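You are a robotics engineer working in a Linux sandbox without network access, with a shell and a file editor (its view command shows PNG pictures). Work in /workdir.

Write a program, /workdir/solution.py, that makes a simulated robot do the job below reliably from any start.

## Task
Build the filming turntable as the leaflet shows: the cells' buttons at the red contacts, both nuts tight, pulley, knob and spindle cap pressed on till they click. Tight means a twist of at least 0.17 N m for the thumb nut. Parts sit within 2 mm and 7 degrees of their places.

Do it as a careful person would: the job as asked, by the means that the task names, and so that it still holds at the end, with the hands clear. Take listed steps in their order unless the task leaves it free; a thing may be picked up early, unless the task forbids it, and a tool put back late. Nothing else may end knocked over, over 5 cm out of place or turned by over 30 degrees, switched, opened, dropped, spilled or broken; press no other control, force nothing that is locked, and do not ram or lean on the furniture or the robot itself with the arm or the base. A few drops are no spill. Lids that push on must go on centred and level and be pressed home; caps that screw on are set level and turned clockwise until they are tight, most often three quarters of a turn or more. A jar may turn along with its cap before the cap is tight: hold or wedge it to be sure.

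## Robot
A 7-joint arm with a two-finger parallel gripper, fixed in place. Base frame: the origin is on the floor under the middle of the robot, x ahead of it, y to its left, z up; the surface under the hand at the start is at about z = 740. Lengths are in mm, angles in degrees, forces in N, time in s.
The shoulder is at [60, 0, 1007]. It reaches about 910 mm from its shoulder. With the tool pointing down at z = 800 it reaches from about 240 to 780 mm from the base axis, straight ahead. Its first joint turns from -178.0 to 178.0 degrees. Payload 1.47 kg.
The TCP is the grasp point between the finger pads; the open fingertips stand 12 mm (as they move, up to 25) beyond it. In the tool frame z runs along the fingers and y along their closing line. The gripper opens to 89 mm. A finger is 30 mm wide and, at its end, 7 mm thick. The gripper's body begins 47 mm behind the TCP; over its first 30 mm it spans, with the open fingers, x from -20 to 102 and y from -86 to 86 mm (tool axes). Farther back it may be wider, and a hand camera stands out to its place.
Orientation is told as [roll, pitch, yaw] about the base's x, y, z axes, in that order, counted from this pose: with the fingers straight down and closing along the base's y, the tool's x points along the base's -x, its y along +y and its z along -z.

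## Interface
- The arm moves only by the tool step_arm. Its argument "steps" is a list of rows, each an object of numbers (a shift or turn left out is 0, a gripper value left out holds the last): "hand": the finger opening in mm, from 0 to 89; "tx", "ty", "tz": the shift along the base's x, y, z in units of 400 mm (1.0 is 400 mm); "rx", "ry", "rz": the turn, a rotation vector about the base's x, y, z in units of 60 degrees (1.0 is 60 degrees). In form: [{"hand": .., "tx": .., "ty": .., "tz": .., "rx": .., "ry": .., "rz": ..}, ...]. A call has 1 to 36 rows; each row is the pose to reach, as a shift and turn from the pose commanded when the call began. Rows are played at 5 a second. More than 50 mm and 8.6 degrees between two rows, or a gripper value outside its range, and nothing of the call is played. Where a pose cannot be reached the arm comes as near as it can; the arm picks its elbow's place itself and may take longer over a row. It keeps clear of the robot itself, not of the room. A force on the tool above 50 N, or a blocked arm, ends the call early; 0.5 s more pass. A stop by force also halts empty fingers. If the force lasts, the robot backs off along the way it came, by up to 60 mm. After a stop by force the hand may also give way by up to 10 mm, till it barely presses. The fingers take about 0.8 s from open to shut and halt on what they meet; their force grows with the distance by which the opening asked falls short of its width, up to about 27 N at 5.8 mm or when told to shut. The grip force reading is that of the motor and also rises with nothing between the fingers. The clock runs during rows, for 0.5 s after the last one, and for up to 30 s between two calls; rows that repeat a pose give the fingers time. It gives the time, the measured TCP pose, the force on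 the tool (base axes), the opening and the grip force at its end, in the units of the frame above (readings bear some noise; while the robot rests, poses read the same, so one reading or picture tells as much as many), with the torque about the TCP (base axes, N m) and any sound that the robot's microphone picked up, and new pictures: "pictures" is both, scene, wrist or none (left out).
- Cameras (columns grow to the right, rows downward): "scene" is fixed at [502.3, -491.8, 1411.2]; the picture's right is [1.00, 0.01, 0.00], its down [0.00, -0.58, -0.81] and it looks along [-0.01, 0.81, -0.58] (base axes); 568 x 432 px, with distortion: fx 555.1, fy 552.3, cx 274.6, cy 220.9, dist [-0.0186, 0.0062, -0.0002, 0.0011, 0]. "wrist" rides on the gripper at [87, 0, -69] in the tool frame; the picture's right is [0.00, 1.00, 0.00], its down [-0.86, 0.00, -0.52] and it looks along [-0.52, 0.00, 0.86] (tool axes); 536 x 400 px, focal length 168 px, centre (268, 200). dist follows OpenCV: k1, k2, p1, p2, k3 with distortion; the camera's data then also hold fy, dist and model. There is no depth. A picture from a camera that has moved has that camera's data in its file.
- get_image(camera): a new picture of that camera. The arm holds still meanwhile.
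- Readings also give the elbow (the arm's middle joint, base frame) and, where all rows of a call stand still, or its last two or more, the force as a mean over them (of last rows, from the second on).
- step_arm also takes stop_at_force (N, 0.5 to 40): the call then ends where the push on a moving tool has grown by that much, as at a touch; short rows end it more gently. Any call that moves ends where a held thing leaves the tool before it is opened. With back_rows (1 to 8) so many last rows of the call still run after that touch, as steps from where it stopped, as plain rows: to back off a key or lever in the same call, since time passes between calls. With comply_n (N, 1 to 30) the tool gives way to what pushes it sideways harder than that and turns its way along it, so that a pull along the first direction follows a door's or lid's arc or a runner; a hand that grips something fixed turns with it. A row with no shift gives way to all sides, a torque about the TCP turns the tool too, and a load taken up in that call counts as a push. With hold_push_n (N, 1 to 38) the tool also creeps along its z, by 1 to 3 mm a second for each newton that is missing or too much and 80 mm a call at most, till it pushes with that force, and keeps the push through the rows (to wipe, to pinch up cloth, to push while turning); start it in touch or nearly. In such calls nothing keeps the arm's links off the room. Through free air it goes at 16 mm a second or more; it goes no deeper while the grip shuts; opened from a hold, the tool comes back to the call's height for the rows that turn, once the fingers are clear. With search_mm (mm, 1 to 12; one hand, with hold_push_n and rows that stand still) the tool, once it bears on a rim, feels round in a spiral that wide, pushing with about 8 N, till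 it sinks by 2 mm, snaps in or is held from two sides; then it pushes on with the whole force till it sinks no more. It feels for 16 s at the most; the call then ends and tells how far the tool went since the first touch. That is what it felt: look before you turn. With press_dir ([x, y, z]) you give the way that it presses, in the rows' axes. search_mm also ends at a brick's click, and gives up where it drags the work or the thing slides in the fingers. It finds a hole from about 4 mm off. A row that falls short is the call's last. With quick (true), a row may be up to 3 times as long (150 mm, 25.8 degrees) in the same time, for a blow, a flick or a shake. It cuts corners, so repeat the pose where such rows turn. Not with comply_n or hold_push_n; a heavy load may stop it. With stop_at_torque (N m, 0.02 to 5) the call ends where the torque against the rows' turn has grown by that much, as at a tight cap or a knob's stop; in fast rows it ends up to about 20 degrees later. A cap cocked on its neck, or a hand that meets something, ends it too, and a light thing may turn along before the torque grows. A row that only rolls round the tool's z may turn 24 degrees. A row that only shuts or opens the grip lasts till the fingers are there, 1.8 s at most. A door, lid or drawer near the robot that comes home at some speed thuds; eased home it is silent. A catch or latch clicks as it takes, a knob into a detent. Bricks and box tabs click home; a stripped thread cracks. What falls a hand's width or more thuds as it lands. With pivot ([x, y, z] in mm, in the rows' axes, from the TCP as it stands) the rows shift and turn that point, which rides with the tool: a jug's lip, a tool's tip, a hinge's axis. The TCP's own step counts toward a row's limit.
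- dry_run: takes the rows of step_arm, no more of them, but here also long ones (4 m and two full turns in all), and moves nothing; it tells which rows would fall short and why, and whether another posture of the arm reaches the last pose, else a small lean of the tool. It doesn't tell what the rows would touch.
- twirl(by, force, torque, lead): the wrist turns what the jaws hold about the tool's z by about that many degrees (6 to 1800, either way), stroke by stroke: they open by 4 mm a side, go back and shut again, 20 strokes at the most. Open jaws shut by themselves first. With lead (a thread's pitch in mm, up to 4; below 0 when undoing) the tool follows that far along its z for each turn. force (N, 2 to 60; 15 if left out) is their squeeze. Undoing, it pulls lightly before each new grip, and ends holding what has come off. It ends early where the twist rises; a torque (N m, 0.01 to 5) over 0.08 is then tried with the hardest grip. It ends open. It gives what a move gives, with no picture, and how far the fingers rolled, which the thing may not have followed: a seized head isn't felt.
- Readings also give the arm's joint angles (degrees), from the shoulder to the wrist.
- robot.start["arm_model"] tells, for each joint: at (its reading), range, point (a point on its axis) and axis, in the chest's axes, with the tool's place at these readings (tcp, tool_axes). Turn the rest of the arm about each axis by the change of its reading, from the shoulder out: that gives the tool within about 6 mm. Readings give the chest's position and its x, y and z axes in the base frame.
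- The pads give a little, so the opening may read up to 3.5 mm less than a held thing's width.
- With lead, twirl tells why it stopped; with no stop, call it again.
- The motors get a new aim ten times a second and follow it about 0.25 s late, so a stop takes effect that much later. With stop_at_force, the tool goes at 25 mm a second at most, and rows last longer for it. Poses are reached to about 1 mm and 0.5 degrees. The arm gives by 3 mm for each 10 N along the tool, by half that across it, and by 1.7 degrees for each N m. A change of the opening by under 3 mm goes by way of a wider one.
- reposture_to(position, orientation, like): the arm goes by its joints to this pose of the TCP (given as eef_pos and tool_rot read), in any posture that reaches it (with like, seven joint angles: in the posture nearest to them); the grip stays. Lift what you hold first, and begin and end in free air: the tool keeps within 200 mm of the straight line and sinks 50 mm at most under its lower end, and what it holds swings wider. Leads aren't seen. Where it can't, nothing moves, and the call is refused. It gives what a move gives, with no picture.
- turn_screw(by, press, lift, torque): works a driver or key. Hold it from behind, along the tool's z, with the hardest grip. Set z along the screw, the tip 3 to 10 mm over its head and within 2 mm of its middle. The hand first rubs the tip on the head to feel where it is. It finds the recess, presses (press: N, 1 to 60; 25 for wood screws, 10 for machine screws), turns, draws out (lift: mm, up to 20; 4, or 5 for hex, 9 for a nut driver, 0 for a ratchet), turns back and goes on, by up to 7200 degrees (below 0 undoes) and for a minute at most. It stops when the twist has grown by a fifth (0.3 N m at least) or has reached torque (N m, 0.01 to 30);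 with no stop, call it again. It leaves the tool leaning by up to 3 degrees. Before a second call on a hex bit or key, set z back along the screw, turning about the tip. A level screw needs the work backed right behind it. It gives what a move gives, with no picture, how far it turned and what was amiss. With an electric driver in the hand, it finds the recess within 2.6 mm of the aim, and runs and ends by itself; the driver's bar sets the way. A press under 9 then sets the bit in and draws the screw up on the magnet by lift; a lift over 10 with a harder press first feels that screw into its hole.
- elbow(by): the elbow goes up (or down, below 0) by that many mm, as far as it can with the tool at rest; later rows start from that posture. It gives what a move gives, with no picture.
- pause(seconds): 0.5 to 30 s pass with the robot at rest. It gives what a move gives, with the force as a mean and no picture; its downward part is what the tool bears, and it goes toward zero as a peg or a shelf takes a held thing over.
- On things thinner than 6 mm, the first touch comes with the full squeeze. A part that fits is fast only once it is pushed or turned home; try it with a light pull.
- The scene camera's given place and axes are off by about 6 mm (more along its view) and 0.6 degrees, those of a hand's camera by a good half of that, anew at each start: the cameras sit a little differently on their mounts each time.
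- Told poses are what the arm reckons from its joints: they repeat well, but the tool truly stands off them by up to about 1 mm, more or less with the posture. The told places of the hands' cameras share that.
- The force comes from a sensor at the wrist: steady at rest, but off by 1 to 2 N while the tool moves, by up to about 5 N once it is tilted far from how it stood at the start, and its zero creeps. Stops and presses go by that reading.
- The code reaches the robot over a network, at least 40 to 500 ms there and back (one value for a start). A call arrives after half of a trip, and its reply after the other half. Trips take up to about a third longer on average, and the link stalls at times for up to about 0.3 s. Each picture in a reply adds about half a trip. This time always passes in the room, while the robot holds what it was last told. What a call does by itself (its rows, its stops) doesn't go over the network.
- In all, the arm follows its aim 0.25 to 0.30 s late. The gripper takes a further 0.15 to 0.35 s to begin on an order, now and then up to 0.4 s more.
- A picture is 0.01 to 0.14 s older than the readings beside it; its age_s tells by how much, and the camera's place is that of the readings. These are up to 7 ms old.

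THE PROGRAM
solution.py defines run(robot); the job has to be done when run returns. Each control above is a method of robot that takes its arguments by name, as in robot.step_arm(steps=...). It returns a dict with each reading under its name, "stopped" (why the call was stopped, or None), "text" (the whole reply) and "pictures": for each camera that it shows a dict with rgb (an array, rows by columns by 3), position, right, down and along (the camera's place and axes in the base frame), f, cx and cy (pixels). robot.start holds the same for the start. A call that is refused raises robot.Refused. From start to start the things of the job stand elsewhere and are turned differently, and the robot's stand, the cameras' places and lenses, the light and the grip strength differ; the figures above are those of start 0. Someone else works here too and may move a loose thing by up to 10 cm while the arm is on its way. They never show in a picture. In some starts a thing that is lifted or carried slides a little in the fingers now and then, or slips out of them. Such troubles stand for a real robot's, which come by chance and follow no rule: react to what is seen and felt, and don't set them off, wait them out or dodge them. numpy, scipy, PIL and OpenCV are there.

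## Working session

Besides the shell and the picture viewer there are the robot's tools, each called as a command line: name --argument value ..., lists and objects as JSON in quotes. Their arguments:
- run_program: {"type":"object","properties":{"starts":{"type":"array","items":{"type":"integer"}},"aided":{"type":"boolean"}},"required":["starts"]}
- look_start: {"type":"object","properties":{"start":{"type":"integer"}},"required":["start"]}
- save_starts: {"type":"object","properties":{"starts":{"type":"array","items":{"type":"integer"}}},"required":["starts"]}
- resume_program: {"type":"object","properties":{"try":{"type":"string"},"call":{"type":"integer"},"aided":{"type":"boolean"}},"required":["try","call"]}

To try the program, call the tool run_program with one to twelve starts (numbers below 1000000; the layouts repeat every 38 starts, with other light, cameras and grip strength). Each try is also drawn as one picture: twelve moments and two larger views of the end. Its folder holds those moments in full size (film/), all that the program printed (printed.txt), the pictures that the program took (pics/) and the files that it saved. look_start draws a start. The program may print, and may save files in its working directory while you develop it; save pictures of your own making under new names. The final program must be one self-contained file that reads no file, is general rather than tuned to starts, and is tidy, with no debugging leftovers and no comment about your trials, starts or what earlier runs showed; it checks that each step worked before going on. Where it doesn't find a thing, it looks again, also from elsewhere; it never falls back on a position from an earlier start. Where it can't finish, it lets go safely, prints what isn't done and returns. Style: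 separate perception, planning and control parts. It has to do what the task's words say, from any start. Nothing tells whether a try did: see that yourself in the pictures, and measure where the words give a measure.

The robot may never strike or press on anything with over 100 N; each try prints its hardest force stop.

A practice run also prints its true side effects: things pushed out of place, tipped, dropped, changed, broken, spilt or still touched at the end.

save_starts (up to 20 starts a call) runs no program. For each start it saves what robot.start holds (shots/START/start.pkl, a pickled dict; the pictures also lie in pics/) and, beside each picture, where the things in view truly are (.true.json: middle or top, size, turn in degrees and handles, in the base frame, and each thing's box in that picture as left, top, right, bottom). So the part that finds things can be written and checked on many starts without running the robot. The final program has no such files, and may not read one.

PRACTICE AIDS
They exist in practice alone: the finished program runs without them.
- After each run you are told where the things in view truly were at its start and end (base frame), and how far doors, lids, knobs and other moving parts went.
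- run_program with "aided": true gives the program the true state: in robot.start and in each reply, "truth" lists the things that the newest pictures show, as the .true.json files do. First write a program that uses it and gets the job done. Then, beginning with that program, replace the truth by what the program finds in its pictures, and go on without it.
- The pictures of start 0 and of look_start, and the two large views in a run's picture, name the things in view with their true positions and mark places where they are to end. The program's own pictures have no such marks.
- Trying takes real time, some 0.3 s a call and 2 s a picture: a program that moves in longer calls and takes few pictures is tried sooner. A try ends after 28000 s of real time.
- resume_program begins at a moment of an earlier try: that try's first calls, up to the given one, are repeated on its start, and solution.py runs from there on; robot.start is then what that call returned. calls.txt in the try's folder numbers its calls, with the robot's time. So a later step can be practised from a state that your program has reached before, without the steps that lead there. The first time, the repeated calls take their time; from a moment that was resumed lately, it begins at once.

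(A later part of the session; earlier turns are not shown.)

run_program --starts '[196,207,210,223,226,190,193,200,204,212,217,221]' --aided true

```text
start 196: the program ran to its end; ended at 1319 s after 471 calls; force stops 0; side effects: none; picture: runs/031_start196/film.png
truly, at the start (base frame, mm): turntable base middle [378.0, 449.0, 773.0], turned -46.0 degrees; small motor middle [571.0, 33.0, 752.0], turned -80.0 degrees; idler wheel middle [127.0, 519.0, 747.0], turned 145.0 degrees; thrust bearing middle [255.0, 405.0, 744.0], turned -119.0 degrees; drive wheel middle [61.0, 442.0, 748.0], turned -13.0 degrees; steel ball middle [125.0, 380.0, 748.0], turned 143.0 degrees; steel ball middle [394.0, 227.0, 748.0], turned 53.0 degrees; steel ball middle [664.0, 286.0, 748.0], turned 32.0 degrees; steel ball middle [479.0, 114.0, 748.0], turned 0.0 degrees; cell cover middle [596.0, 285.0, 759.0], turned -45.0 degrees; control board middle [503.0, 307.0, 759.0], turned 70.0 degrees; turntable platter middle [224.0, 605.0, 747.0], turned -43.0 degrees; walnut riser middle [78.0, 637.0, 757.0], turned 139.0 degrees; drive pulley middle [387.0, 291.0, 746.0], turned 81.0 degrees; teal cell middle [490.0, 238.0, 757.0], turned -45.0 degrees; teal cell middle [549.0, 179.0, 757.0], turned -45.0 degrees
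truly, at the end (base frame, mm): turntable base middle [377.0, 449.0, 773.0], turned -46.0 degrees; small motor middle [384.0, 442.0, 762.0], turned 134.0 degrees; cell cover middle [453.0, 421.0, 777.0], turned 134.0 degrees; control board middle [405.0, 365.0, 769.0], turned -46.0 degrees; turntable platter middle [341.0, 487.0, 791.0], turned -58.0 degrees; walnut riser middle [342.0, 487.0, 806.0], turned 109.0 degrees; teal cell middle [443.0, 410.0, 763.0], turned -46.0 degrees; thumb nut middle [484.0, 389.0, 785.0], turned 161.0 degrees; thumb nut middle [423.0, 452.0, 785.0], turned -87.0 degrees; speed knob middle [405.0, 365.0, 779.0], turned -167.0 degrees; turntable leaflet middle [534.0, 573.0, 873.0], turned -44.0 degrees; parts rest middle [548.0, 237.0, 748.0], turned -45.0 degrees
Trying again: the fingers did not close on the thumb nut as they should
Trying again: the control board has left the fingers
The turntable is built.

start 207: the program ran to its end; ended at 1294 s after 424 calls; force stops 0; side effects: none; picture: runs/031_start207/film.png
truly, at the start (base frame, mm): turntable base middle [444.0, 386.0, 773.0], turned -47.0 degrees; small motor middle [442.0, 146.0, 752.0], turned -119.0 degrees; idler wheel middle [218.0, 642.0, 747.0], turned 164.0 degrees; thrust bearing middle [427.0, 207.0, 744.0], turned 27.0 degrees; drive wheel middle [162.0, 389.0, 748.0], turned -77.0 degrees; steel ball middle [714.0, -43.0, 748.0], turned -53.0 degrees; steel ball middle [399.0, 214.0, 748.0], turned 151.0 degrees; steel ball middle [668.0, 67.0, 748.0], turned -49.0 degrees; steel ball middle [624.0, 318.0, 748.0], turned 180.0 degrees; cell cover middle [657.0, 224.0, 759.0], turned -43.0 degrees; control board middle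 [726.0, 273.0, 751.0], turned 32.0 degrees; turntable platter middle [294.0, 556.0, 747.0], turned -43.0 degrees; walnut riser middle [125.0, 507.0, 757.0], turned 156.0 degrees; drive pulley middle [299.0, 343.0, 746.0], turned -164.0 degrees; teal cell middle [552.0, 175.0, 757.0], turned -43.0 degrees; teal cell middle [613.0, 117.0, 757.0], turned -43.0 degrees
truly, at the end (base frame, mm): turntable base middle [444.0, 386.0, 773.0], turned -48.0 degrees; cell cover middle [520.0, 355.0, 777.0], turned -48.0 degrees; control board middle [470.0, 302.0, 769.0], turned -47.0 degrees; turntable platter middle [408.0, 425.0, 791.0], turned -45.0 degrees; walnut riser middle [407.0, 425.0, 806.0], turned 121.0 degrees; teal cell middle [509.0, 345.0, 763.0], turned -47.0 degrees; thumb nut middle [549.0, 322.0, 785.0], turned -105.0 degrees; thumb nut middle [490.0, 387.0, 785.0], turned -8.0 degrees; speed knob middle [470.0, 302.0, 779.0], turned -75.0 degrees; turntable leaflet middle [604.0, 512.0, 873.0], turned -45.0 degrees; parts rest middle [611.0, 175.0, 748.0], turned -43.0 degrees
Trying again: the control board does not go home
Trying again: the ball is no longer where it was
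Trying again: the ball is no longer where it was
The turntable is built.

start 210: the program ran to its end; ended at 1411 s after 481 calls; force stops 0; side effects: none; picture: runs/031_start210/film.png
truly, at the start (base frame, mm): turntable base middle [495.0, 485.0, 773.0], turned -61.0 degrees; small motor middle [419.0, 355.0, 752.0], turned -115.0 degrees; idler wheel middle [228.0, 491.0, 747.0], turned -73.0 degrees; thrust bearing middle [291.0, 426.0, 744.0], turned -91.0 degrees; drive wheel middle [218.0, 582.0, 748.0], turned 140.0 degrees; steel ball middle [567.0, 175.0, 748.0], turned -79.0 degrees; steel ball middle [642.0, 155.0, 748.0], turned -116.0 degrees; steel ball middle [367.0, 401.0, 748.0], turned 134.0 degrees; steel ball middle [540.0, 205.0, 761.0], turned 138.0 degrees; cell cover middle [736.0, 364.0, 759.0], turned -47.0 degrees; control board middle [786.0, 223.0, 751.0], turned 52.0 degrees; turntable platter middle [368.0, 685.0, 747.0], turned -45.0 degrees; walnut riser middle [212.0, 698.0, 757.0], turned 37.0 degrees; drive pulley middle [370.0, 417.0, 746.0], turned -132.0 degrees; teal cell middle [628.0, 321.0, 757.0], turned -47.0 degrees; teal cell middle [685.0, 260.0, 757.0], turned -47.0 degrees
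truly, at the end (base frame, mm): turntable base middle [495.0, 484.0, 773.0], turned -61.0 degrees; control board middle [500.0, 395.0, 769.0], turned -61.0 degrees; turntable platter middle [470.0, 531.0, 791.0], turned -46.0 degrees; walnut riser middle [336.0, 474.0, 767.0], turned -29.0 degrees; speed knob middle [500.0, 395.0, 779.0], turned 158.0 degrees; turntable leaflet middle [675.0, 653.0, 873.0], turned -45.0 degrees; parts rest middle [686.0, 318.0, 748.0], turned -47.0 degrees
Trying again: the arm was stopped in row 14: the held thing left the tool; the commanded pose is now the measured one
Trying again: the arm fell short of a pose
Trying again: the arm fell short of a pose
Trying again: the arm fell short of a pose
Trying again: the arm fell short of a pose
Trying again: the arm fell short of a pose
Stopped, as the attempts are used up. Not fitted: riser
Could not withdraw as planned: the arm fell short of a pose

start 223: the program ran to its end; ended at 1190 s after 421 calls; force stops 0; side effects: none; picture: runs/031_start223/film.png
truly, at the start (base frame, mm): turntable base middle [488.0, 412.0, 773.0], turned -53.0 degrees; small motor middle [264.0, 340.0, 752.0], turned 130.0 degrees; idler wheel middle [185.0, 587.0, 747.0], turned 126.0 degrees; thrust bearing middle [419.0, 262.0, 744.0], turned -137.0 degrees; drive wheel middle [245.0, 422.0, 748.0], turned 80.0 degrees; steel ball middle [409.0, 271.0, 757.0], turned 74.0 degrees; steel ball middle [452.0, 142.0, 748.0], turned 33.0 degrees; steel ball middle [563.0, 92.0, 748.0], turned -51.0 degrees; steel ball middle [376.0, 172.0, 748.0], turned 72.0 degrees; cell cover middle [718.0, 230.0, 759.0], turned -44.0 degrees; control board middle [759.0, 292.0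, 751.0], turned 61.0 degrees; turntable platter middle [321.0, 669.0, 747.0], turned 148.0 degrees; walnut riser middle [128.0, 479.0, 757.0], turned -31.0 degrees; drive pulley middle [421.0, 318.0, 746.0], turned -89.0 degrees; teal cell middle [612.0, 181.0, 757.0], turned -44.0 degrees; teal cell middle [673.0, 123.0, 757.0], turned -44.0 degrees
truly, at the end (base frame, mm): turntable base middle [488.0, 411.0, 773.0], turned -53.0 degrees; small motor middle [494.0, 403.0, 762.0], turned 127.0 degrees; cell cover middle [560.0, 374.0, 777.0], turned -53.0 degrees; control board middle [506.0, 324.0, 769.0], turned -53.0 degrees; turntable platter middle [457.0, 454.0, 791.0], turned 127.0 degrees; walnut riser middle [457.0, 453.0, 806.0], turned -53.0 degrees; drive pulley middle [494.0, 403.0, 773.0], turned -7.0 degrees; teal cell middle [549.0, 364.0, 763.0], turned -53.0 degrees; thumb nut middle [587.0, 338.0, 785.0], turned 9.0 degrees; thumb nut middle [534.0, 408.0, 785.0], turned -77.0 degrees; speed knob middle [506.0, 324.0, 779.0], turned -41.0 degrees; turntable leaflet middle [639.0, 547.0, 873.0], turned -45.0 degrees; parts rest middle [671.0, 181.0, 748.0], turned -44.0 degrees
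The turntable is built.

start 226: the program ran to its end; ended at 1377 s after 457 calls; force stops 0; side effects: none; picture: runs/031_start226/film.png
truly, at the start (base frame, mm): turntable base middle [562.0, 494.0, 773.0], turned -48.0 degrees; small motor middle [400.0, 346.0, 752.0], turned 119.0 degrees; idler wheel middle [271.0, 548.0, 747.0], turned -41.0 degrees; thrust bearing middle [258.0, 681.0, 744.0], turned 176.0 degrees; drive wheel middle [323.0, 475.0, 748.0], turned -26.0 degrees; steel ball middle [739.0, 98.0, 748.0], turned -16.0 degrees; steel ball middle [702.0, 370.0, 748.0], turned -47.0 degrees; steel ball middle [520.0, 230.0, 748.0], turned 62.0 degrees; steel ball middle [606.0, 296.0, 748.0], turned 53.0 degrees; cell cover middle [775.0, 311.0, 759.0], turned -47.0 degrees; control board middle [618.0, 147.0, 751.0], turned 62.0 degrees; turntable platter middle [386.0, 640.0, 747.0], turned -45.0 degrees; walnut riser middle [227.0, 593.0, 757.0], turned 36.0 degrees; drive pulley middle [455.0, 442.0, 746.0], turned 113.0 degrees; teal cell middle [667.0, 268.0, 757.0], turned -47.0 degrees; teal cell middle [724.0, 206.0, 757.0], turned -47.0 degrees
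truly, at the end (base frame, mm): turntable base middle [562.0, 494.0, 773.0], turned -48.0 degrees; small motor middle [569.0, 487.0, 762.0], turned 132.0 degrees; cell cover middle [638.0, 463.0, 777.0], turned -48.0 degrees; control board middle [587.0, 410.0, 769.0], turned -48.0 degrees; turntable platter middle [527.0, 534.0, 791.0], turned -63.0 degrees; walnut riser middle [527.0, 533.0, 806.0], turned 3.0 degrees; drive pulley middle [569.0, 487.0, 773.0], turned -172.0 degrees; teal cell middle [626.0, 453.0, 763.0], turned -48.0 degrees; thumb nut middle [608.0, 495.0, 785.0], turned 3.0 degrees; thumb nut middle [666.0, 430.0, 785.0], turned -52.0 degrees; speed knob middle [587.0, 410.0, 779.0], turned -58.0 degrees; turntable leaflet middle [707.0, 632.0, 873.0], turned -44.0 degrees; parts rest middle [726.0, 265.0, 748.0], turned -47.0 degrees
Trying again: the fingers did not close on the pulley as they should
The turntable is built.

start 190: the program ran to its end; ended at 1178 s after 408 calls; force stops 0; side effects: none; picture: runs/031_start190/film.png
truly, at the start (base frame, mm): turntable base middle [541.0, 367.0, 773.0], turned -56.0 degrees; small motor middle [559.0, 100.0, 752.0], turned -29.0 degrees; idler wheel middle [401.0, 309.0, 747.0], turned -34.0 degrees; thrust bearing middle [233.0, 445.0, 744.0], turned -123.0 degrees; drive wheel middle [354.0, 466.0, 748.0], turned -34.0 degrees; steel ball middle [726.0, 363.0, 748.0], turned 30.0 degrees; steel ball middle [634.0, 52.0, 748.0], turned -95.0 degrees; steel ball middle [799.0, 129.0, 748.0], turned 152.0 degrees; steel ball middle [656.0, 90.0, 748.0], turned 13.0 degrees; cell cover middle [773.0, 249.0, 759.0], turned -45.0 degrees; control board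 middle [866.0, 241.0, 755.0], turned -25.0 degrees; turntable platter middle [371.0, 711.0, 747.0], turned -131.0 degrees; walnut riser middle [295.0, 540.0, 757.0], turned 164.0 degrees; drive pulley middle [487.0, 252.0, 746.0], turned -96.0 degrees; teal cell middle [667.0, 203.0, 757.0], turned -45.0 degrees; teal cell middle [726.0, 143.0, 757.0], turned -45.0 degrees
truly, at the end (base frame, mm): turntable base middle [539.0, 365.0, 773.0], turned -57.0 degrees; small motor middle [544.0, 357.0, 762.0], turned 123.0 degrees; cell cover middle [609.0, 323.0, 777.0], turned -57.0 degrees; control board middle [552.0, 277.0, 769.0], turned -57.0 degrees; turntable platter middle [510.0, 410.0, 791.0], turned -143.0 degrees; walnut riser middle [510.0, 409.0, 806.0], turned 153.0 degrees; drive pulley middle [544.0, 357.0, 773.0], turned -2.0 degrees; thumb nut middle [634.0, 286.0, 785.0], turned -32.0 degrees; thumb nut middle [585.0, 359.0, 785.0], turned -11.0 degrees; speed knob middle [552.0, 277.0, 779.0], turned 28.0 degrees; turntable leaflet middle [710.0, 547.0, 873.0], turned -45.0 degrees; parts rest middle [725.0, 201.0, 748.0], turned -45.0 degrees
The turntable is built.

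start 193: the program ran to its end; ended at 1371 s after 476 calls; force stops 0; side effects: none; picture: runs/031_start193/film.png
truly, at the start (base frame, mm): turntable base middle [435.0, 529.0, 773.0], turned -45.0 degrees; small motor middle [231.0, 564.0, 752.0], turned -71.0 degrees; idler wheel middle [101.0, 757.0, 747.0], turned 66.0 degrees; thrust bearing middle [328.0, 360.0, 744.0], turned 129.0 degrees; drive wheel middle [154.0, 612.0, 748.0], turned -98.0 degrees; steel ball middle [233.0, 436.0, 748.0], turned 92.0 degrees; steel ball middle [303.0, 494.0, 748.0], turned -47.0 degrees; steel ball middle [723.0, 375.0, 748.0], turned -81.0 degrees; steel ball middle [576.0, 177.0, 748.0], turned -103.0 degrees; cell cover middle [632.0, 391.0, 759.0], turned -45.0 degrees; control board middle [390.0, 334.0, 751.0], turned -144.0 degrees; turntable platter middle [231.0, 726.0, 747.0], turned -41.0 degrees; walnut riser middle [59.0, 680.0, 757.0], turned -45.0 degrees; drive pulley middle [316.0, 449.0, 746.0], turned 74.0 degrees; teal cell middle [525.0, 344.0, 757.0], turned -45.0 degrees; teal cell middle [585.0, 285.0, 757.0], turned -45.0 degrees
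truly, at the end (base frame, mm): turntable base middle [434.0, 529.0, 773.0], turned -45.0 degrees; small motor middle [441.0, 522.0, 762.0], turned -46.0 degrees; cell cover middle [511.0, 500.0, 777.0], turned 135.0 degrees; control board middle [463.0, 444.0, 769.0], turned -45.0 degrees; turntable platter middle [397.0, 566.0, 791.0], turned -57.0 degrees; walnut riser middle [398.0, 566.0, 806.0], turned -71.0 degrees; drive pulley middle [441.0, 522.0, 773.0], turned 157.0 degrees; teal cell middle [501.0, 490.0, 763.0], turned -46.0 degrees; thumb nut middle [480.0, 532.0, 785.0], turned 84.0 degrees; thumb nut middle [542.0, 469.0, 785.0], turned -60.0 degrees; speed knob middle [463.0, 444.0, 779.0], turned 17.0 degrees; turntable leaflet middle [561.0, 685.0, 873.0], turned -48.0 degrees; parts rest middle [583.0, 343.0, 748.0], turned -45.0 degrees
Trying again: the arm was stopped in row 17: the held thing left the tool; the commanded pose is now the measured one
Trying again: the pulley does not go home
The turntable is built.

start 200: the program ran to its end; ended at 1290 s after 421 calls; force stops 0; side effects: none; picture: runs/031_start200/film.png
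truly, at the start (base frame, mm): turntable base middle [590.0, -219.0, 773.0], turned -94.0 degrees; small motor middle [474.0, -273.0, 752.0], turned 140.0 degrees; idler wheel middle [459.0, 44.0, 747.0], turned 74.0 degrees; thrust bearing middle [377.0, -371.0, 744.0], turned 1.0 degrees; drive wheel middle [433.0, 111.0, 748.0], turned -10.0 degrees; steel ball middle [457.0, -123.0, 748.0], turned 80.0 degrees; steel ball middle [432.0, -158.0, 748.0], turned 11.0 degrees; steel ball middle [619.0, -567.0, 748.0], turned -26.0 degrees; steel ball middle [421.0, -589.0, 748.0], turned 10.0 degrees; cell cover middle [623.0, -470.0, 759.0], turned -90.0 degrees; control board middle [708.0, -521.0, 751.0], turned 52.0 degrees; turntable platter middle [573.0, 6.0, 747.0], turned -92.0 degrees; walnut riser middle [711.0, 109.0, 757.0], turned 148.0 degrees; drive pulley middle [456.0, -195.0, 746.0], turned -1.0 degrees; teal cell middle [515.0, -428.0, 757.0], turned -90.0 degrees; teal cell middle [515.0, -512.0, 757.0], turned -90.0 degrees
truly, at the end (base frame, mm): turntable base middle [589.0, -218.0, 773.0], turned -94.0 degrees; small motor middle [588.0, -228.0, 762.0], turned 86.0 degrees; cell cover middle [619.0, -294.0, 777.0], turned -94.0 degrees; control board middle [546.0, -296.0, 769.0], turned -94.0 degrees; turntable platter middle [593.0, -166.0, 791.0], turned -127.0 degrees; walnut riser middle [592.0, -166.0, 806.0], turned 114.0 degrees; drive pulley middle [588.0, -228.0, 773.0], turned -65.0 degrees; teal cell middle [605.0, -293.0, 763.0], turned -94.0 degrees; thumb nut middle [622.0, -250.0, 785.0], turned 103.0 degrees; thumb nut middle [617.0, -338.0, 785.0], turned 8.0 degrees; speed knob middle [546.0, -296.0, 779.0],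 turned 84.0 degrees; turntable leaflet middle [798.0, -207.0, 873.0], turned -89.0 degrees; parts rest middle [555.0, -470.0, 748.0], turned -90.0 degrees
Trying again: the platter is no longer where it was
The turntable is built.

start 204: the program ran to its end; ended at 1201 s after 435 calls; force stops 0; side effects: none; picture: runs/031_start204/film.png
truly, at the start (base frame, mm): turntable base middle [489.0, 383.0, 773.0], turned -52.0 degrees; small motor middle [289.0, 335.0, 752.0], turned 158.0 degrees; idler wheel middle [205.0, 637.0, 747.0], turned 128.0 degrees; thrust bearing middle [428.0, 246.0, 744.0], turned 22.0 degrees; drive wheel middle [219.0, 400.0, 748.0], turned 23.0 degrees; steel ball middle [647.0, 35.0, 748.0], turned 69.0 degrees; steel ball middle [351.0, 210.0, 748.0], turned -81.0 degrees; steel ball middle [733.0, 305.0, 748.0], turned 94.0 degrees; steel ball middle [711.0, 80.0, 748.0], turned -111.0 degrees; cell cover middle [702.0, 249.0, 759.0], turned -45.0 degrees; control board middle [592.0, 85.0, 755.0], turned -131.0 degrees; turntable platter middle [327.0, 541.0, 747.0], turned 137.0 degrees; walnut riser middle [140.0, 505.0, 757.0], turned -96.0 degrees; drive pulley middle [346.0, 300.0, 746.0], turned -58.0 degrees; teal cell middle [596.0, 203.0, 757.0], turned -45.0 degrees; teal cell middle [655.0, 143.0, 757.0], turned -45.0 degrees
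truly, at the end (base frame, mm): turntable base middle [489.0, 383.0, 773.0], turned -52.0 degrees; small motor middle [494.0, 375.0, 762.0], turned -52.0 degrees; cell cover middle [561.0, 346.0, 777.0], turned -52.0 degrees; control board middle [508.0, 296.0, 769.0], turned -52.0 degrees; turntable platter middle [455.0, 425.0, 791.0], turned 129.0 degrees; walnut riser middle [456.0, 424.0, 806.0], turned -118.0 degrees; drive pulley middle [494.0, 375.0, 773.0], turned 24.0 degrees; teal cell middle [550.0, 337.0, 763.0], turned -52.0 degrees; thumb nut middle [589.0, 311.0, 785.0], turned -143.0 degrees; thumb nut middle [535.0, 381.0, 785.0], turned 16.0 degrees; speed knob middle [508.0, 296.0, 779.0], turned -120.0 degrees; turntable leaflet middle [591.0, 574.0, 873.0], turned -44.0 degrees; parts rest middle [654.0, 201.0, 748.0], turned -45.0 degrees
Trying again: the arm was stopped in row 13: the held thing left the tool; the commanded pose is now the measured one
The turntable is built.

start 212: the program ran to its end; ended at 1191 s after 399 calls; force stops 0; side effects: none; picture: runs/031_start212/film.png
truly, at the start (base frame, mm): turntable base middle [411.0, 483.0, 773.0], turned -47.0 degrees; small motor middle [241.0, 369.0, 752.0], turned 150.0 degrees; idler wheel middle [128.0, 694.0, 747.0], turned 32.0 degrees; thrust bearing middle [215.0, 510.0, 744.0], turned -119.0 degrees; drive wheel middle [137.0, 530.0, 748.0], turned -56.0 degrees; steel ball middle [530.0, 90.0, 748.0], turned 4.0 degrees; steel ball middle [603.0, 415.0, 748.0], turned -147.0 degrees; steel ball middle [325.0, 393.0, 748.0], turned -119.0 degrees; steel ball middle [390.0, 338.0, 748.0], turned -50.0 degrees; cell cover middle [654.0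, 305.0, 759.0], turned -41.0 degrees; control board middle [446.0, 179.0, 761.0], turned -61.0 degrees; turntable platter middle [253.0, 665.0, 747.0], turned -49.0 degrees; walnut riser middle [102.0, 617.0, 757.0], turned -127.0 degrees; drive pulley middle [305.0, 447.0, 746.0], turned 156.0 degrees; teal cell middle [551.0, 252.0, 757.0], turned -41.0 degrees; teal cell middle [614.0, 196.0, 757.0], turned -41.0 degrees
truly, at the end (base frame, mm): turntable base middle [411.0, 483.0, 773.0], turned -48.0 degrees; small motor middle [418.0, 476.0, 762.0], turned 131.0 degrees; cell cover middle [487.0, 451.0, 777.0], turned 132.0 degrees; control board middle [437.0, 398.0, 769.0], turned -48.0 degrees; turntable platter middle [376.0, 522.0, 791.0], turned -67.0 degrees; walnut riser middle [376.0, 522.0, 806.0], turned -155.0 degrees; teal cell middle [476.0, 442.0, 763.0], turned -48.0 degrees; thumb nut middle [457.0, 484.0, 785.0], turned -141.0 degrees; thumb nut middle [516.0, 419.0, 785.0], turned 58.0 degrees; speed knob middle [437.0, 398.0, 779.0], turned -63.0 degrees; turntable leaflet middle [568.0, 618.0, 873.0], turned -45.0 degrees; parts rest middle [609.0, 254.0, 748.0], turned -41.0 degrees
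Trying again: the control board has left the fingers
The turntable is built.

start 217: the program ran to its end; ended at 1166 s after 426 calls; force stops 0; side effects: none; picture: runs/031_start217/film.png
truly, at the start (base frame, mm): turntable base middle [441.0, 401.0, 773.0], turned -46.0 degrees; small motor middle [177.0, 554.0, 752.0], turned -166.0 degrees; idler wheel middle [235.0, 449.0, 747.0], turned -115.0 degrees; thrust bearing middle [129.0, 615.0, 744.0], turned -32.0 degrees; drive wheel middle [155.0, 436.0, 748.0], turned 40.0 degrees; steel ball middle [724.0, 327.0, 748.0], turned -148.0 degrees; steel ball middle [477.0, 145.0, 748.0], turned 25.0 degrees; steel ball middle [559.0, 456.0, 748.0], turned -145.0 degrees; steel ball middle [412.0, 216.0, 748.0], turned -104.0 degrees; cell cover middle [676.0, 283.0, 759.0], turned -43.0 degrees; control board middle [719.0, 167.0, 755.0], turned 143.0 degrees; turntable platter middle [282.0, 616.0, 747.0], turned -133.0 degrees; walnut riser middle [84.0, 523.0, 757.0], turned -97.0 degrees; drive pulley middle [423.0, 155.0, 746.0], turned 24.0 degrees; teal cell middle [572.0, 232.0, 757.0], turned -43.0 degrees; teal cell middle [633.0, 175.0, 757.0], turned -43.0 degrees
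truly, at the end (base frame, mm): turntable base middle [441.0, 401.0, 773.0], turned -47.0 degrees; small motor middle [447.0, 394.0, 762.0], turned -47.0 degrees; cell cover middle [516.0, 370.0, 777.0], turned -47.0 degrees; control board middle [468.0, 316.0, 769.0], turned -47.0 degrees; turntable platter middle [404.0, 440.0, 791.0], turned -150.0 degrees; walnut riser middle [405.0, 440.0, 806.0], turned -128.0 degrees; drive pulley middle [447.0, 394.0, 773.0], turned 125.0 degrees; teal cell middle [506.0, 361.0, 763.0], turned -47.0 degrees; thumb nut middle [547.0, 339.0, 785.0], turned -56.0 degrees; thumb nut middle [487.0, 403.0, 785.0], turned -121.0 degrees; speed knob middle [468.0, 316.0, 779.0], turned 160.0 degrees; turntable leaflet middle [604.0, 582.0, 873.0], turned -45.0 degrees; parts rest middle [630.0, 233.0, 748.0], turned -43.0 degrees
The turntable is built.

start 221: the program ran to its end; ended at 1197 s after 402 calls; force stops 0; side effects: none; picture: runs/031_start221/film.png
truly, at the start (base frame, mm): turntable base middle [525.0, 379.0, 773.0], turned -45.0 degrees; small motor middle [205.0, 403.0, 752.0], turned 97.0 degrees; idler wheel middle [238.0, 346.0, 747.0], turned 52.0 degrees; thrust bearing middle [401.0, 229.0, 744.0], turned -163.0 degrees; drive wheel middle [317.0, 280.0, 748.0], turned -38.0 degrees; steel ball middle [545.0, 147.0, 748.0], turned -164.0 degrees; steel ball middle [473.0, 220.0, 748.0], turned 38.0 degrees; steel ball middle [519.0, 59.0, 748.0], turned 68.0 degrees; steel ball middle [790.0, 100.0, 748.0], turned 173.0 degrees; cell cover middle [730.0, 237.0, 759.0], turned -41.0 degrees; control board middle [598.0, 38.0, 751.0], turned -61.0 degrees; turntable platter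 middle [356.0, 542.0, 747.0], turned -37.0 degrees; walnut riser middle [167.0, 474.0, 757.0], turned -18.0 degrees; drive pulley middle [435.0, 262.0, 746.0], turned -101.0 degrees; teal cell middle [628.0, 183.0, 757.0], turned -41.0 degrees; teal cell middle [691.0, 128.0, 757.0], turned -41.0 degrees
truly, at the end (base frame, mm): turntable base middle [525.0, 378.0, 773.0], turned -45.0 degrees; cell cover middle [601.0, 350.0, 777.0], turned -45.0 degrees; control board middle [555.0, 295.0, 769.0], turned -44.0 degrees; turntable platter middle [488.0, 416.0, 791.0], turned -51.0 degrees; walnut riser middle [488.0, 416.0, 806.0], turned -47.0 degrees; teal cell middle [591.0, 341.0, 763.0], turned -45.0 degrees; thumb nut middle [633.0, 320.0, 785.0], turned -104.0 degrees; thumb nut middle [570.0, 382.0, 785.0], turned -9.0 degrees; speed knob middle [555.0, 295.0, 779.0], turned 88.0 degrees; turntable leaflet middle [664.0, 522.0, 873.0], turned -45.0 degrees; parts rest middle [687.0, 187.0, 748.0], turned -41.0 degrees
The turntable is built.
```

```bash
cd /workdir; awk '/^== riser/{f=1} f' runs/031_start210/log.txt | cut -c1-330
```

```text
== riser 1192.1 call 403
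     1195.8 P155 [228.  607.7 822.3] w 88.7 0.0 F [-0.1  1.7 -0.3] T [-0.26 -0.02 -0.01] 
     1197.9 P156 [162.  621.7 822.7] w 88.7 0.1 F [-0.3  1.2 -0.6] T [-0.19 -0.04 -0.01] 
  seen riser [212.9  697.05 740.  ] [-0.04 -0.45  0.  ] 0.85 0
  plan 0.04 [713.62  77.63 769.66   0.     0.    -2.63] [670.15  52.19 818.16   0.     0.     6.21] [ 0.    0.   29.66] 54
     1200.5 P157 [212.9 698.5 797.4] w 75.6 0.1 F [-0.6  1.3 -0.4] T [-0.2  -0.09 -0.01] 
  last look 0.94 0.88
  TRUTH walnut riser [-0.77  1.03 -0.  ] yaw 37 tilt 0
     1202.4  [212.8 698.6 797.6] w 61.6 0.0 F [-0.7  1.  -0.5] T [-0.15 -0.1  -0.01] 
     1205.8  [212.8 698.7 769. ] w 61.6 0.1 F [-0.8  1.2 -0.3] T [-0.17 -0.12 -0.02] 
     1208.1 P158 [212.7 698.8 769.2] w 54.0 28.4 F [-0.8  1.  -0.3] T [-0.14 -0.12 -0.01] 
  gripped [-1.95  0.54 -0.47] width 54.0 54
     1210.1  [213.  698.6 789.1] w 54.0 28.0 F [-0.3  1.4 -0.9] T [-0.21 -0.04 -0.01] 
     1213.6 P159 [356.7 626.2 852.8] w 0.0 17.4 F [-1.3  1.1 -0.6] T [-0.23 -0.16  0.  ] stopped in row 14: the held thing left the tool; the commanded pose is
!! trouble the arm was stopped in row 14: the held thing left the tool; the commanded pose is now the measured one call 411
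     1215.7  [358.6 625.9 852.8] w 58.0 0.0 F [-0.6  1.3 -0.5] T [-0.19 -0.08  0.  ] 
     1218.3  [358.3 625.9 883.1] w 58.0 0.1 F [-0.1  1.4 -1. ] T [-0.21 -0.01  0.  ] 
     1220.4 P160 [364.4 527.  861.1] w 88.7 0.1 F [ 0.   1.4 -0.4] T [-0.21 -0.01 -0.01] 
     1222.7 P161 [278.6 568.1 860.9] w 88.7 0.1 F [-0.5  1.5 -0.8] T [-0.23 -0.08 -0.01] 
  found riser 0 [(array([405.15, 623.9 , 774.  ]), np.float64(0.88), 180)]
  LOST riser from [212.77 696.97 740.  ] at [356.7 626.2 852.8] call 415 [([404.0, 625.0, 757.0], 180)]
     1228.8 P162 [471.8 389.5 870.8] w 88.7 0.0 F [-0.2  1.3 -0.4] T [-0.19 -0.03 -0.01] 
     1231.0 P163 [409.  446.1 870.6] w 88.7 0.1 F [-0.4  1.2 -0.9] T [-0.18 -0.06 -0.01] 
  resync 2.03
  shows base [0.58 0.91] [-0.57  0.29  0.  ]
     1233.4 P164 [393.  532.8 822.7] w 88.7 0.0 F [-0.2  1.3 -0.6] T [-0.2  -0.04  0.  ] 
     1235.5 P165 [334.3 565.5 822.7] w 88.7 0.0 F [-0.6  1.3 -0.5] T [-0.21 -0.1  -0.01] 
  seen riser [405.06 624.24 774.  ] [-0.09  0.34  0.  ] 0.83 180
  move aside riser
     1238.5 P166 [393.2 533.2 822.9] w 88.7 0.0 F [-0.6  1.7 -1.1] T [-0.25 -0.09 -0.01] 
     1240.6 P167 [333.8 565.5 823.1] w 88.7 0.0 F [-0.4  1.5 -0.4] T [-0.22 -0.06 -0.01] 
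  seen riser [405.08 624.16 774.  ] [ 0.02 -0.08  0.  ] 0.84 180
  stage 31.59 [708.34  61.78 768.25  15.13 -28.2  118.22] [331.59 466.73 740.  ] [-11.66   0.     0.5 ] 54 tilt 180.0 92.0 [529.11  59.8  778.07  56.     0.     0.  ]
     1257.5 P168 [394.9 624.9 806.7] w 76.0 0.1 F [ 0.  -1.  -0.4] T [ 0.14 -0.03  0.07] 
  last look 0.94 0.84
  TRUTH walnut riser [-1.05 -0.84  0.  ] yaw 93 tilt 180
     1259.5  [394.9 624.9 806.8] w 61.9 0.1 F [-0.2 -0.9 -0.6] T [ 0.13 -0.07  0.06] 
     1263.6  [394.8 625.3 768.5] w 61.9 0.0 F [ 0.  -0.8 -0.7] T [ 0.11 -0.06  0.05] 
     1265.9 P169 [394.7 625.1 768.5] w 54.0 27.6 F [ 0.1 -1.  -0.2] T [ 0.13 -0.01  0.06] 
  gripped [-0.03 -0.93  0.33] width 54.0 54
     1267.9  [395.  625.  788.2] w 54.0 27.9 F [ 0.  -0.7 -0.9] T [ 0.09 -0.04  0.03] 
     1275.3 P170 [325.8 458.1 809.4] w 54.0 27.5 F [-2.3 -0.7 -1. ] T [ 0.11 -0.21 -0.21] 
  slide 0.0 0 0.12 still [0.12] best 0.0 0 0.12
  TRUTH walnut riser [-0.76  0.25  9.47] yaw 82 tilt 92
     1277.7  [326.5 457.5 788.4] w 54.0 27.4 F [-2.2 -0.8 -0.6] T [ 0.09 -0.2  -0.18] 
     1281.0  [326.7 458.2 777.5] w 54.0 27.5 F [-1.9 -0.5  1.1] T [ 0.16 -0.27 -0.21] stopped in row 13: the force on the tool changed by as much as was ask
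     1282.6  [325.8 457.7 778. ] w 58.9 0.1 F [-2.2 -0.8 -0.4] T [ 0.1  -0.19 -0.18] 
     1284.8  [325.6 457.8 812.5] w 58.9 0.1 F [-1.9 -0.8 -0.8] T [ 0.15 -0.22 -0.17] 
     1286.2  [325.9 457.7 813. ] w 58.9 0.1 F [-2.4 -0.5 -0.9] T [ 0.13 -0.24 -0.21]  out of reach, approached as far as the arm can: row 1
     1289.4 P171 [317.8 375.7 833.5] w 88.7 0.0 F [-0.4  1.3 -0.9] T [-0.2  -0.07 -0.01] 
     1291.4  [317.8 375.9 833.5] w 88.7 0.1 F [-0.8  1.5 -1. ] T [-0.24 -0.11 -0.02]  out of reach, approached as far as the arm can: row 1
     1293.2 P172 [259.  409.8 833.2] w 88.7 0.1 F [-0.4  1.2 -0.4] T [-0.19 -0.05 -0.01] 
  seen riser [328.41 457.77 766.96] [ 5.37  5.73 -1.17] 0.91 90
  move aside riser
     1296.4 P173 [322.4 381.2 832.9] w 88.7 0.0 F [-0.4  1.3 -0.7] T [-0.21 -0.07 -0.01] 
     1298.6 P174 [264.5 414.8 832.7] w 88.7 0.1 F [-0.4  1.4 -0.8] T [-0.22 -0.05  0.  ] 
  seen riser [328.64 457.45 766.96] [ 0.22 -0.33  0.  ] 0.94 90
  stage 11.57 [556.53  59.61 781.05 -16.    -0.18   0.64] [379.47 378.11 740.  ] [-21.15   0.    20.72] 54 tilt 90.0 18.0 [484.39  49.8  777.45  56.    -0.    -0.  ]
     1303.7 P175 [316.1 460.4 818.4] w 76.0 0.0 F [-0.6  1.8 -0.8] T [-0.3  -0.07  0.04]  out of reach, approached as far as the arm can: row 3 (row 3: joint 6 at its end (1 is at the shoulder); short by 33.0 mm and 5.0 degrees)
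!! trouble the arm fell short of a pose call 438
     1306.6  [316.2 459.1 849. ] w 76.0 0.1 F [-0.5  1.4 -0.7] T [-0.21 -0.07  0.02] 
     1309.5 P176 [469.6 389.7 870.9] w 88.7 0.1 F [-0.3  1.1 -0.7] T [-0.17 -0.05  0.  ] 
     1311.8 P177 [406.2 446.6 870.7] w 88.7 0.1 F [-0.7  1.3 -0.4] T [-0.18 -0.1   0.  ] 
  shows base [0.58 0.92] [-0.28  0.02  0.  ]
     1314.7 P178 [321.6 379.7 832.6] w 88.7 0.0 F [-0.8  1.4 -0.8] T [-0.2  -0.13 -0.02] 
     1316.7  [321.9 380.1 832.8] w 88.7 0.1 F [-0.6  1.4 -0.7] T [-0.2  -0.09 -0.01]  out of reach, approached as far as the arm can: row 1
     1318.5 P179 [263.5 413.6 833.2] w 88.7 0.1 F [-0.7  1.4 -0.7] T [-0.22 -0.1   0.  ] 
  resync 1.87
  seen riser [329.07 457.38 766.96] [ 0.43 -0.07  0.  ] 0.94 90
  move aside riser
     1321.8 P180 [323.5 381.  833. ] w 88.7 0.1 F [-0.9  1.7 -0.4] T [-0.24 -0.14  0.01] 
     1323.8 P181 [265.2 414.8 832.3] w 88.7 0.0 F [-0.7  1.7 -0.8] T [-0.26 -0.11 -0.01] 
  seen riser [328.85 457.54 766.96] [-0.22  0.16  0.  ] 0.94 90
  stage 11.57 [556.72  59.59 781.05 -16.    -0.17   0.62] [379.47 378.11 740.  ] [-21.15   0.    20.72] 54 tilt 90.0 18.0 [484.39  49.8  777.45  56.     0.     0.  ]
     1328.2  [265.4 414.9 832.4] w 88.7 0.0 F [-1.   1.3 -0.9] T [-0.2  -0.15  0.  ]  out of reach, approached as far as the arm can: row 1
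     1329.9 P182 [316.6 460.3 818.3] w 76.0 0.1 F [-0.6  2.  -0.8] T [-0.31 -0.08  0.03]  out of reach, approached as far as the arm can: row 3 (row 3: joint 6 at its end (1 is at the shoulder); short by 33.0 mm and 5.0 degrees)
!! trouble the arm fell short of a pose call 448
     1332.7  [315.7 458.6 848.8] w 76.0 0.0 F [-0.4  1.8 -0.9] T [-0.29 -0.05  0.03] 
     1335.6 P183 [469.6 390.  872.1] w 88.7 0.1 F [-0.8  2.2  0.4] T [-0.29 -0.08 -0.02] 
     1337.9 P184 [407.  446.7 870.7] w 88.7 0.0 F [-0.6  1.3 -0.8] T [-0.18 -0.1   0.  ] 
  shows base [0.56 0.91] [-1.07  0.25  0.  ]
     1341.7 P185 [118.  513.2 873.4] w 88.7 0.2 F [-1.6  1.4 -0.8] T [-0.14 -0.22 -0.11] 
     1343.5  [118.2 513.3 873.7] w 88.7 0.1 F [-1.9  1.5 -0.9] T [-0.14 -0.26 -0.13]  out of reach, approached as far as the arm can: row 1
     1345.7 P186 [226.5 406.  872.6] w 88.7 0.0 F [-1.2  1.3 -0.7] T [-0.13 -0.17 -0.11] 
     1348.1 P187 [334.9 304.3 873.4] w 88.7 0.1 F [-1.   0.3 -0.8] T [-0.01 -0.16 -0.06] 
     1350.5 P188 [446.7 207.6 872.9] w 88.7 0.0 F [-0.8  0.3 -0.4] T [-0.03 -0.12 -0.05] 
     1352.9 P189 [564.8 110.  872.9] w 88.7 0.0 F [-0.4  0.2 -0.7] T [-0.01 -0.11 -0.03] 
     1354.4  [564.7 110.3 873. ] w 88.7 0.0 F [-0.3  0.  -0.8] T [ 0.03 -0.09 -0.01]  out of reach, approached as far as the arm can: row 1
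     1356.8 P190 [711.7 179.3 874.6] w 88.7 0.1 F [-0.6  0.  -0.7] T [ 0.01 -0.13 -0.02]  out of reach, approached as far as the arm can: row 5 (row 5: the arm is stretched; short by 30.0 mm and 1.0 degrees)
!! trouble the arm fell short of a pose call 459
     1358.7  [709.8 178.7 888.8] w 88.7 0.1 F [-0.5  0.  -0.5] T [ 0.02 -0.1  -0.02]  out of reach, approached as far as the arm can: row 5 (row 5: the arm is stretched; short by 5.0 mm and 0.0 degrees)
     1362.0 P191 [470.4 389.6 871. ] w 88.7 0.0 F [-0.8  1.7 -0.6] T [-0.25 -0.12 -0.01] 
     1364.4 P192 [407.4 446.8 871.4] w 88.7 0.0 F [-0.9  1.6 -0.9] T [-0.24 -0.14  0.  ] 
  shows base [0.59 0.91] [-1.41  0.55  0.  ]
     1367.1 P193 [323.6 380.5 832.4] w 88.7 0.1 F [-0.6  1.6 -0.7] T [-0.24 -0.09  0.  ] 
     1368.9  [323.7 381.  832.7] w 88.7 0.0 F [-1.   1.4 -0.6] T [-0.22 -0.16 -0.01]  out of reach, approached as far as the arm can: row 1
     1370.7 P194 [265.6 414.7 832.8] w 88.7 0.1 F [-0.9  1.4 -0.5] T [-0.21 -0.13  0.  ] 
  seen riser [328.89 457.4  766.96] [ 0.04 -0.14  0.  ] 0.95 90
  move aside riser
     1373.8 P195 [323.5 380.5 832.8] w 88.7 0.1 F [-1.2  1.5 -1. ] T [-0.22 -0.18  0.  ] 
     1375.5  [323.6 380.7 833.2] w 88.7 0.1 F [-0.8  1.8 -0.6] T [-0.26 -0.12 -0.01]  out of reach, approached as far as the arm can: row 1
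     1377.3 P196 [265.5 414.3 832.9] w 88.7 0.0 F [-0.9  1.4 -0.7] T [-0.2  -0.12 -0.01] 
  seen riser [328.82 457.44 766.96] [-0.07  0.05  0.  ] 0.94 90
  stage 11.57 [556.62  59.63 781.05 -16.    -0.39   1.39] [379.47 378.11 740.  ] [-21.15  -0.    20.72] 54 tilt 90.0 18.0 [484.39  49.8  777.45  56.     0.     0.  ]
     1381.3 P197 [316.5 460.5 817.7] w 76.0 0.0 F [-1.1  1.4 -0.7] T [-0.23 -0.14  0.04]  out of reach, approached as far as the arm can: row 3 (row 3: joint 6 at its end (1 is at the shoulder); short by 32.0 mm and 5.0 degrees)
!! trouble the arm fell short of a pose call 469
     1384.2  [316.  458.9 848.4] w 76.0 0.0 F [-1.2  1.7 -0.5] T [-0.25 -0.17  0.02] 
     1386.9 P198 [470.6 389.9 872.5] w 88.7 0.2 F [-0.9  1.7 -0.2] T [-0.24 -0.12 -0.01] 
     1389.2 P199 [407.6 446.8 872.2] w 88.7 0.1 F [-1.   1.5 -0.7] T [-0.21 -0.15 -0.01] 
  shows base [0.57 0.91] [-1.41  0.34  0.  ]
     1391.8 P200 [323.3 380.6 833. ] w 88.7 0.0 F [-0.6  1.4 -1.1] T [-0.2  -0.1  -0.02] 
     1393.7  [324.2 380.7 833.8] w 88.7 0.1 F [-0.9  1.7 -0.6] T [-0.24 -0.13  0.  ]  out of reach, approached as far as the arm can: row 1
     1395.5 P201 [265.4 414.9 833.7] w 88.7 0.1 F [-1.   1.1 -0.7] T [-0.15 -0.16 -0.01] 
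  seen riser [328.37 457.95 766.96] [-0.46  0.51  0.  ] 0.94 90
  move aside riser
     1398.8 P202 [323.6 381.  833.5] w 88.7 0.0 F [-0.9  1.4 -0.4] T [-0.19 -0.12  0.  ] 
     1400.6  [323.7 381.  833.7] w 88.7 0.0 F [-0.9  1.4 -0.7] T [-0.21 -0.13 -0.01]  out of reach, approached as far as the arm can: row 1
     1402.4 P203 [265.8 415.2 833.1] w 88.7 0.2 F [-1.2  1.7 -0.9] T [-0.24 -0.18  0.  ] 
  seen riser [328.79 457.51 766.96] [ 0.42 -0.44  0.  ] 0.93 90
  stage 11.57 [556.67  59.6  781.05 -16.    -0.17   0.6 ] [379.47 378.11 740.  ] [-21.15   0.    20.72] 54 tilt 90.0 18.0 [484.39  49.8  777.45  56.    -0.    -0.  ]
     1406.8 P204 [316.7 459.9 819.6] w 76.0 0.1 F [-0.5  1.6 -0.5] T [-0.26 -0.07  0.03]  out of reach, approached as far as the arm can: row 3 (row 3: joint 6 at its end (1 is at the shoulder); short by 33.0 mm and 5.0 degrees)
!! trouble the arm fell short of a pose call 479
     1409.6  [316.2 458.7 848.9] w 76.0 0.1 F [-1.1  1.6 -0.7] T [-0.25 -0.16  0.03] 
     1410.8  [315.9 458.  855.1] w 76.0 0.1 F [-0.9  1.7 -0.4] T [-0.26 -0.13  0.04]  out of reach, approached as far as the arm can: row 2 (row 2: joint 6, 7 at its end (1 is at the shoulder); short by 7.0 mm and 0.0 degrees)
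```

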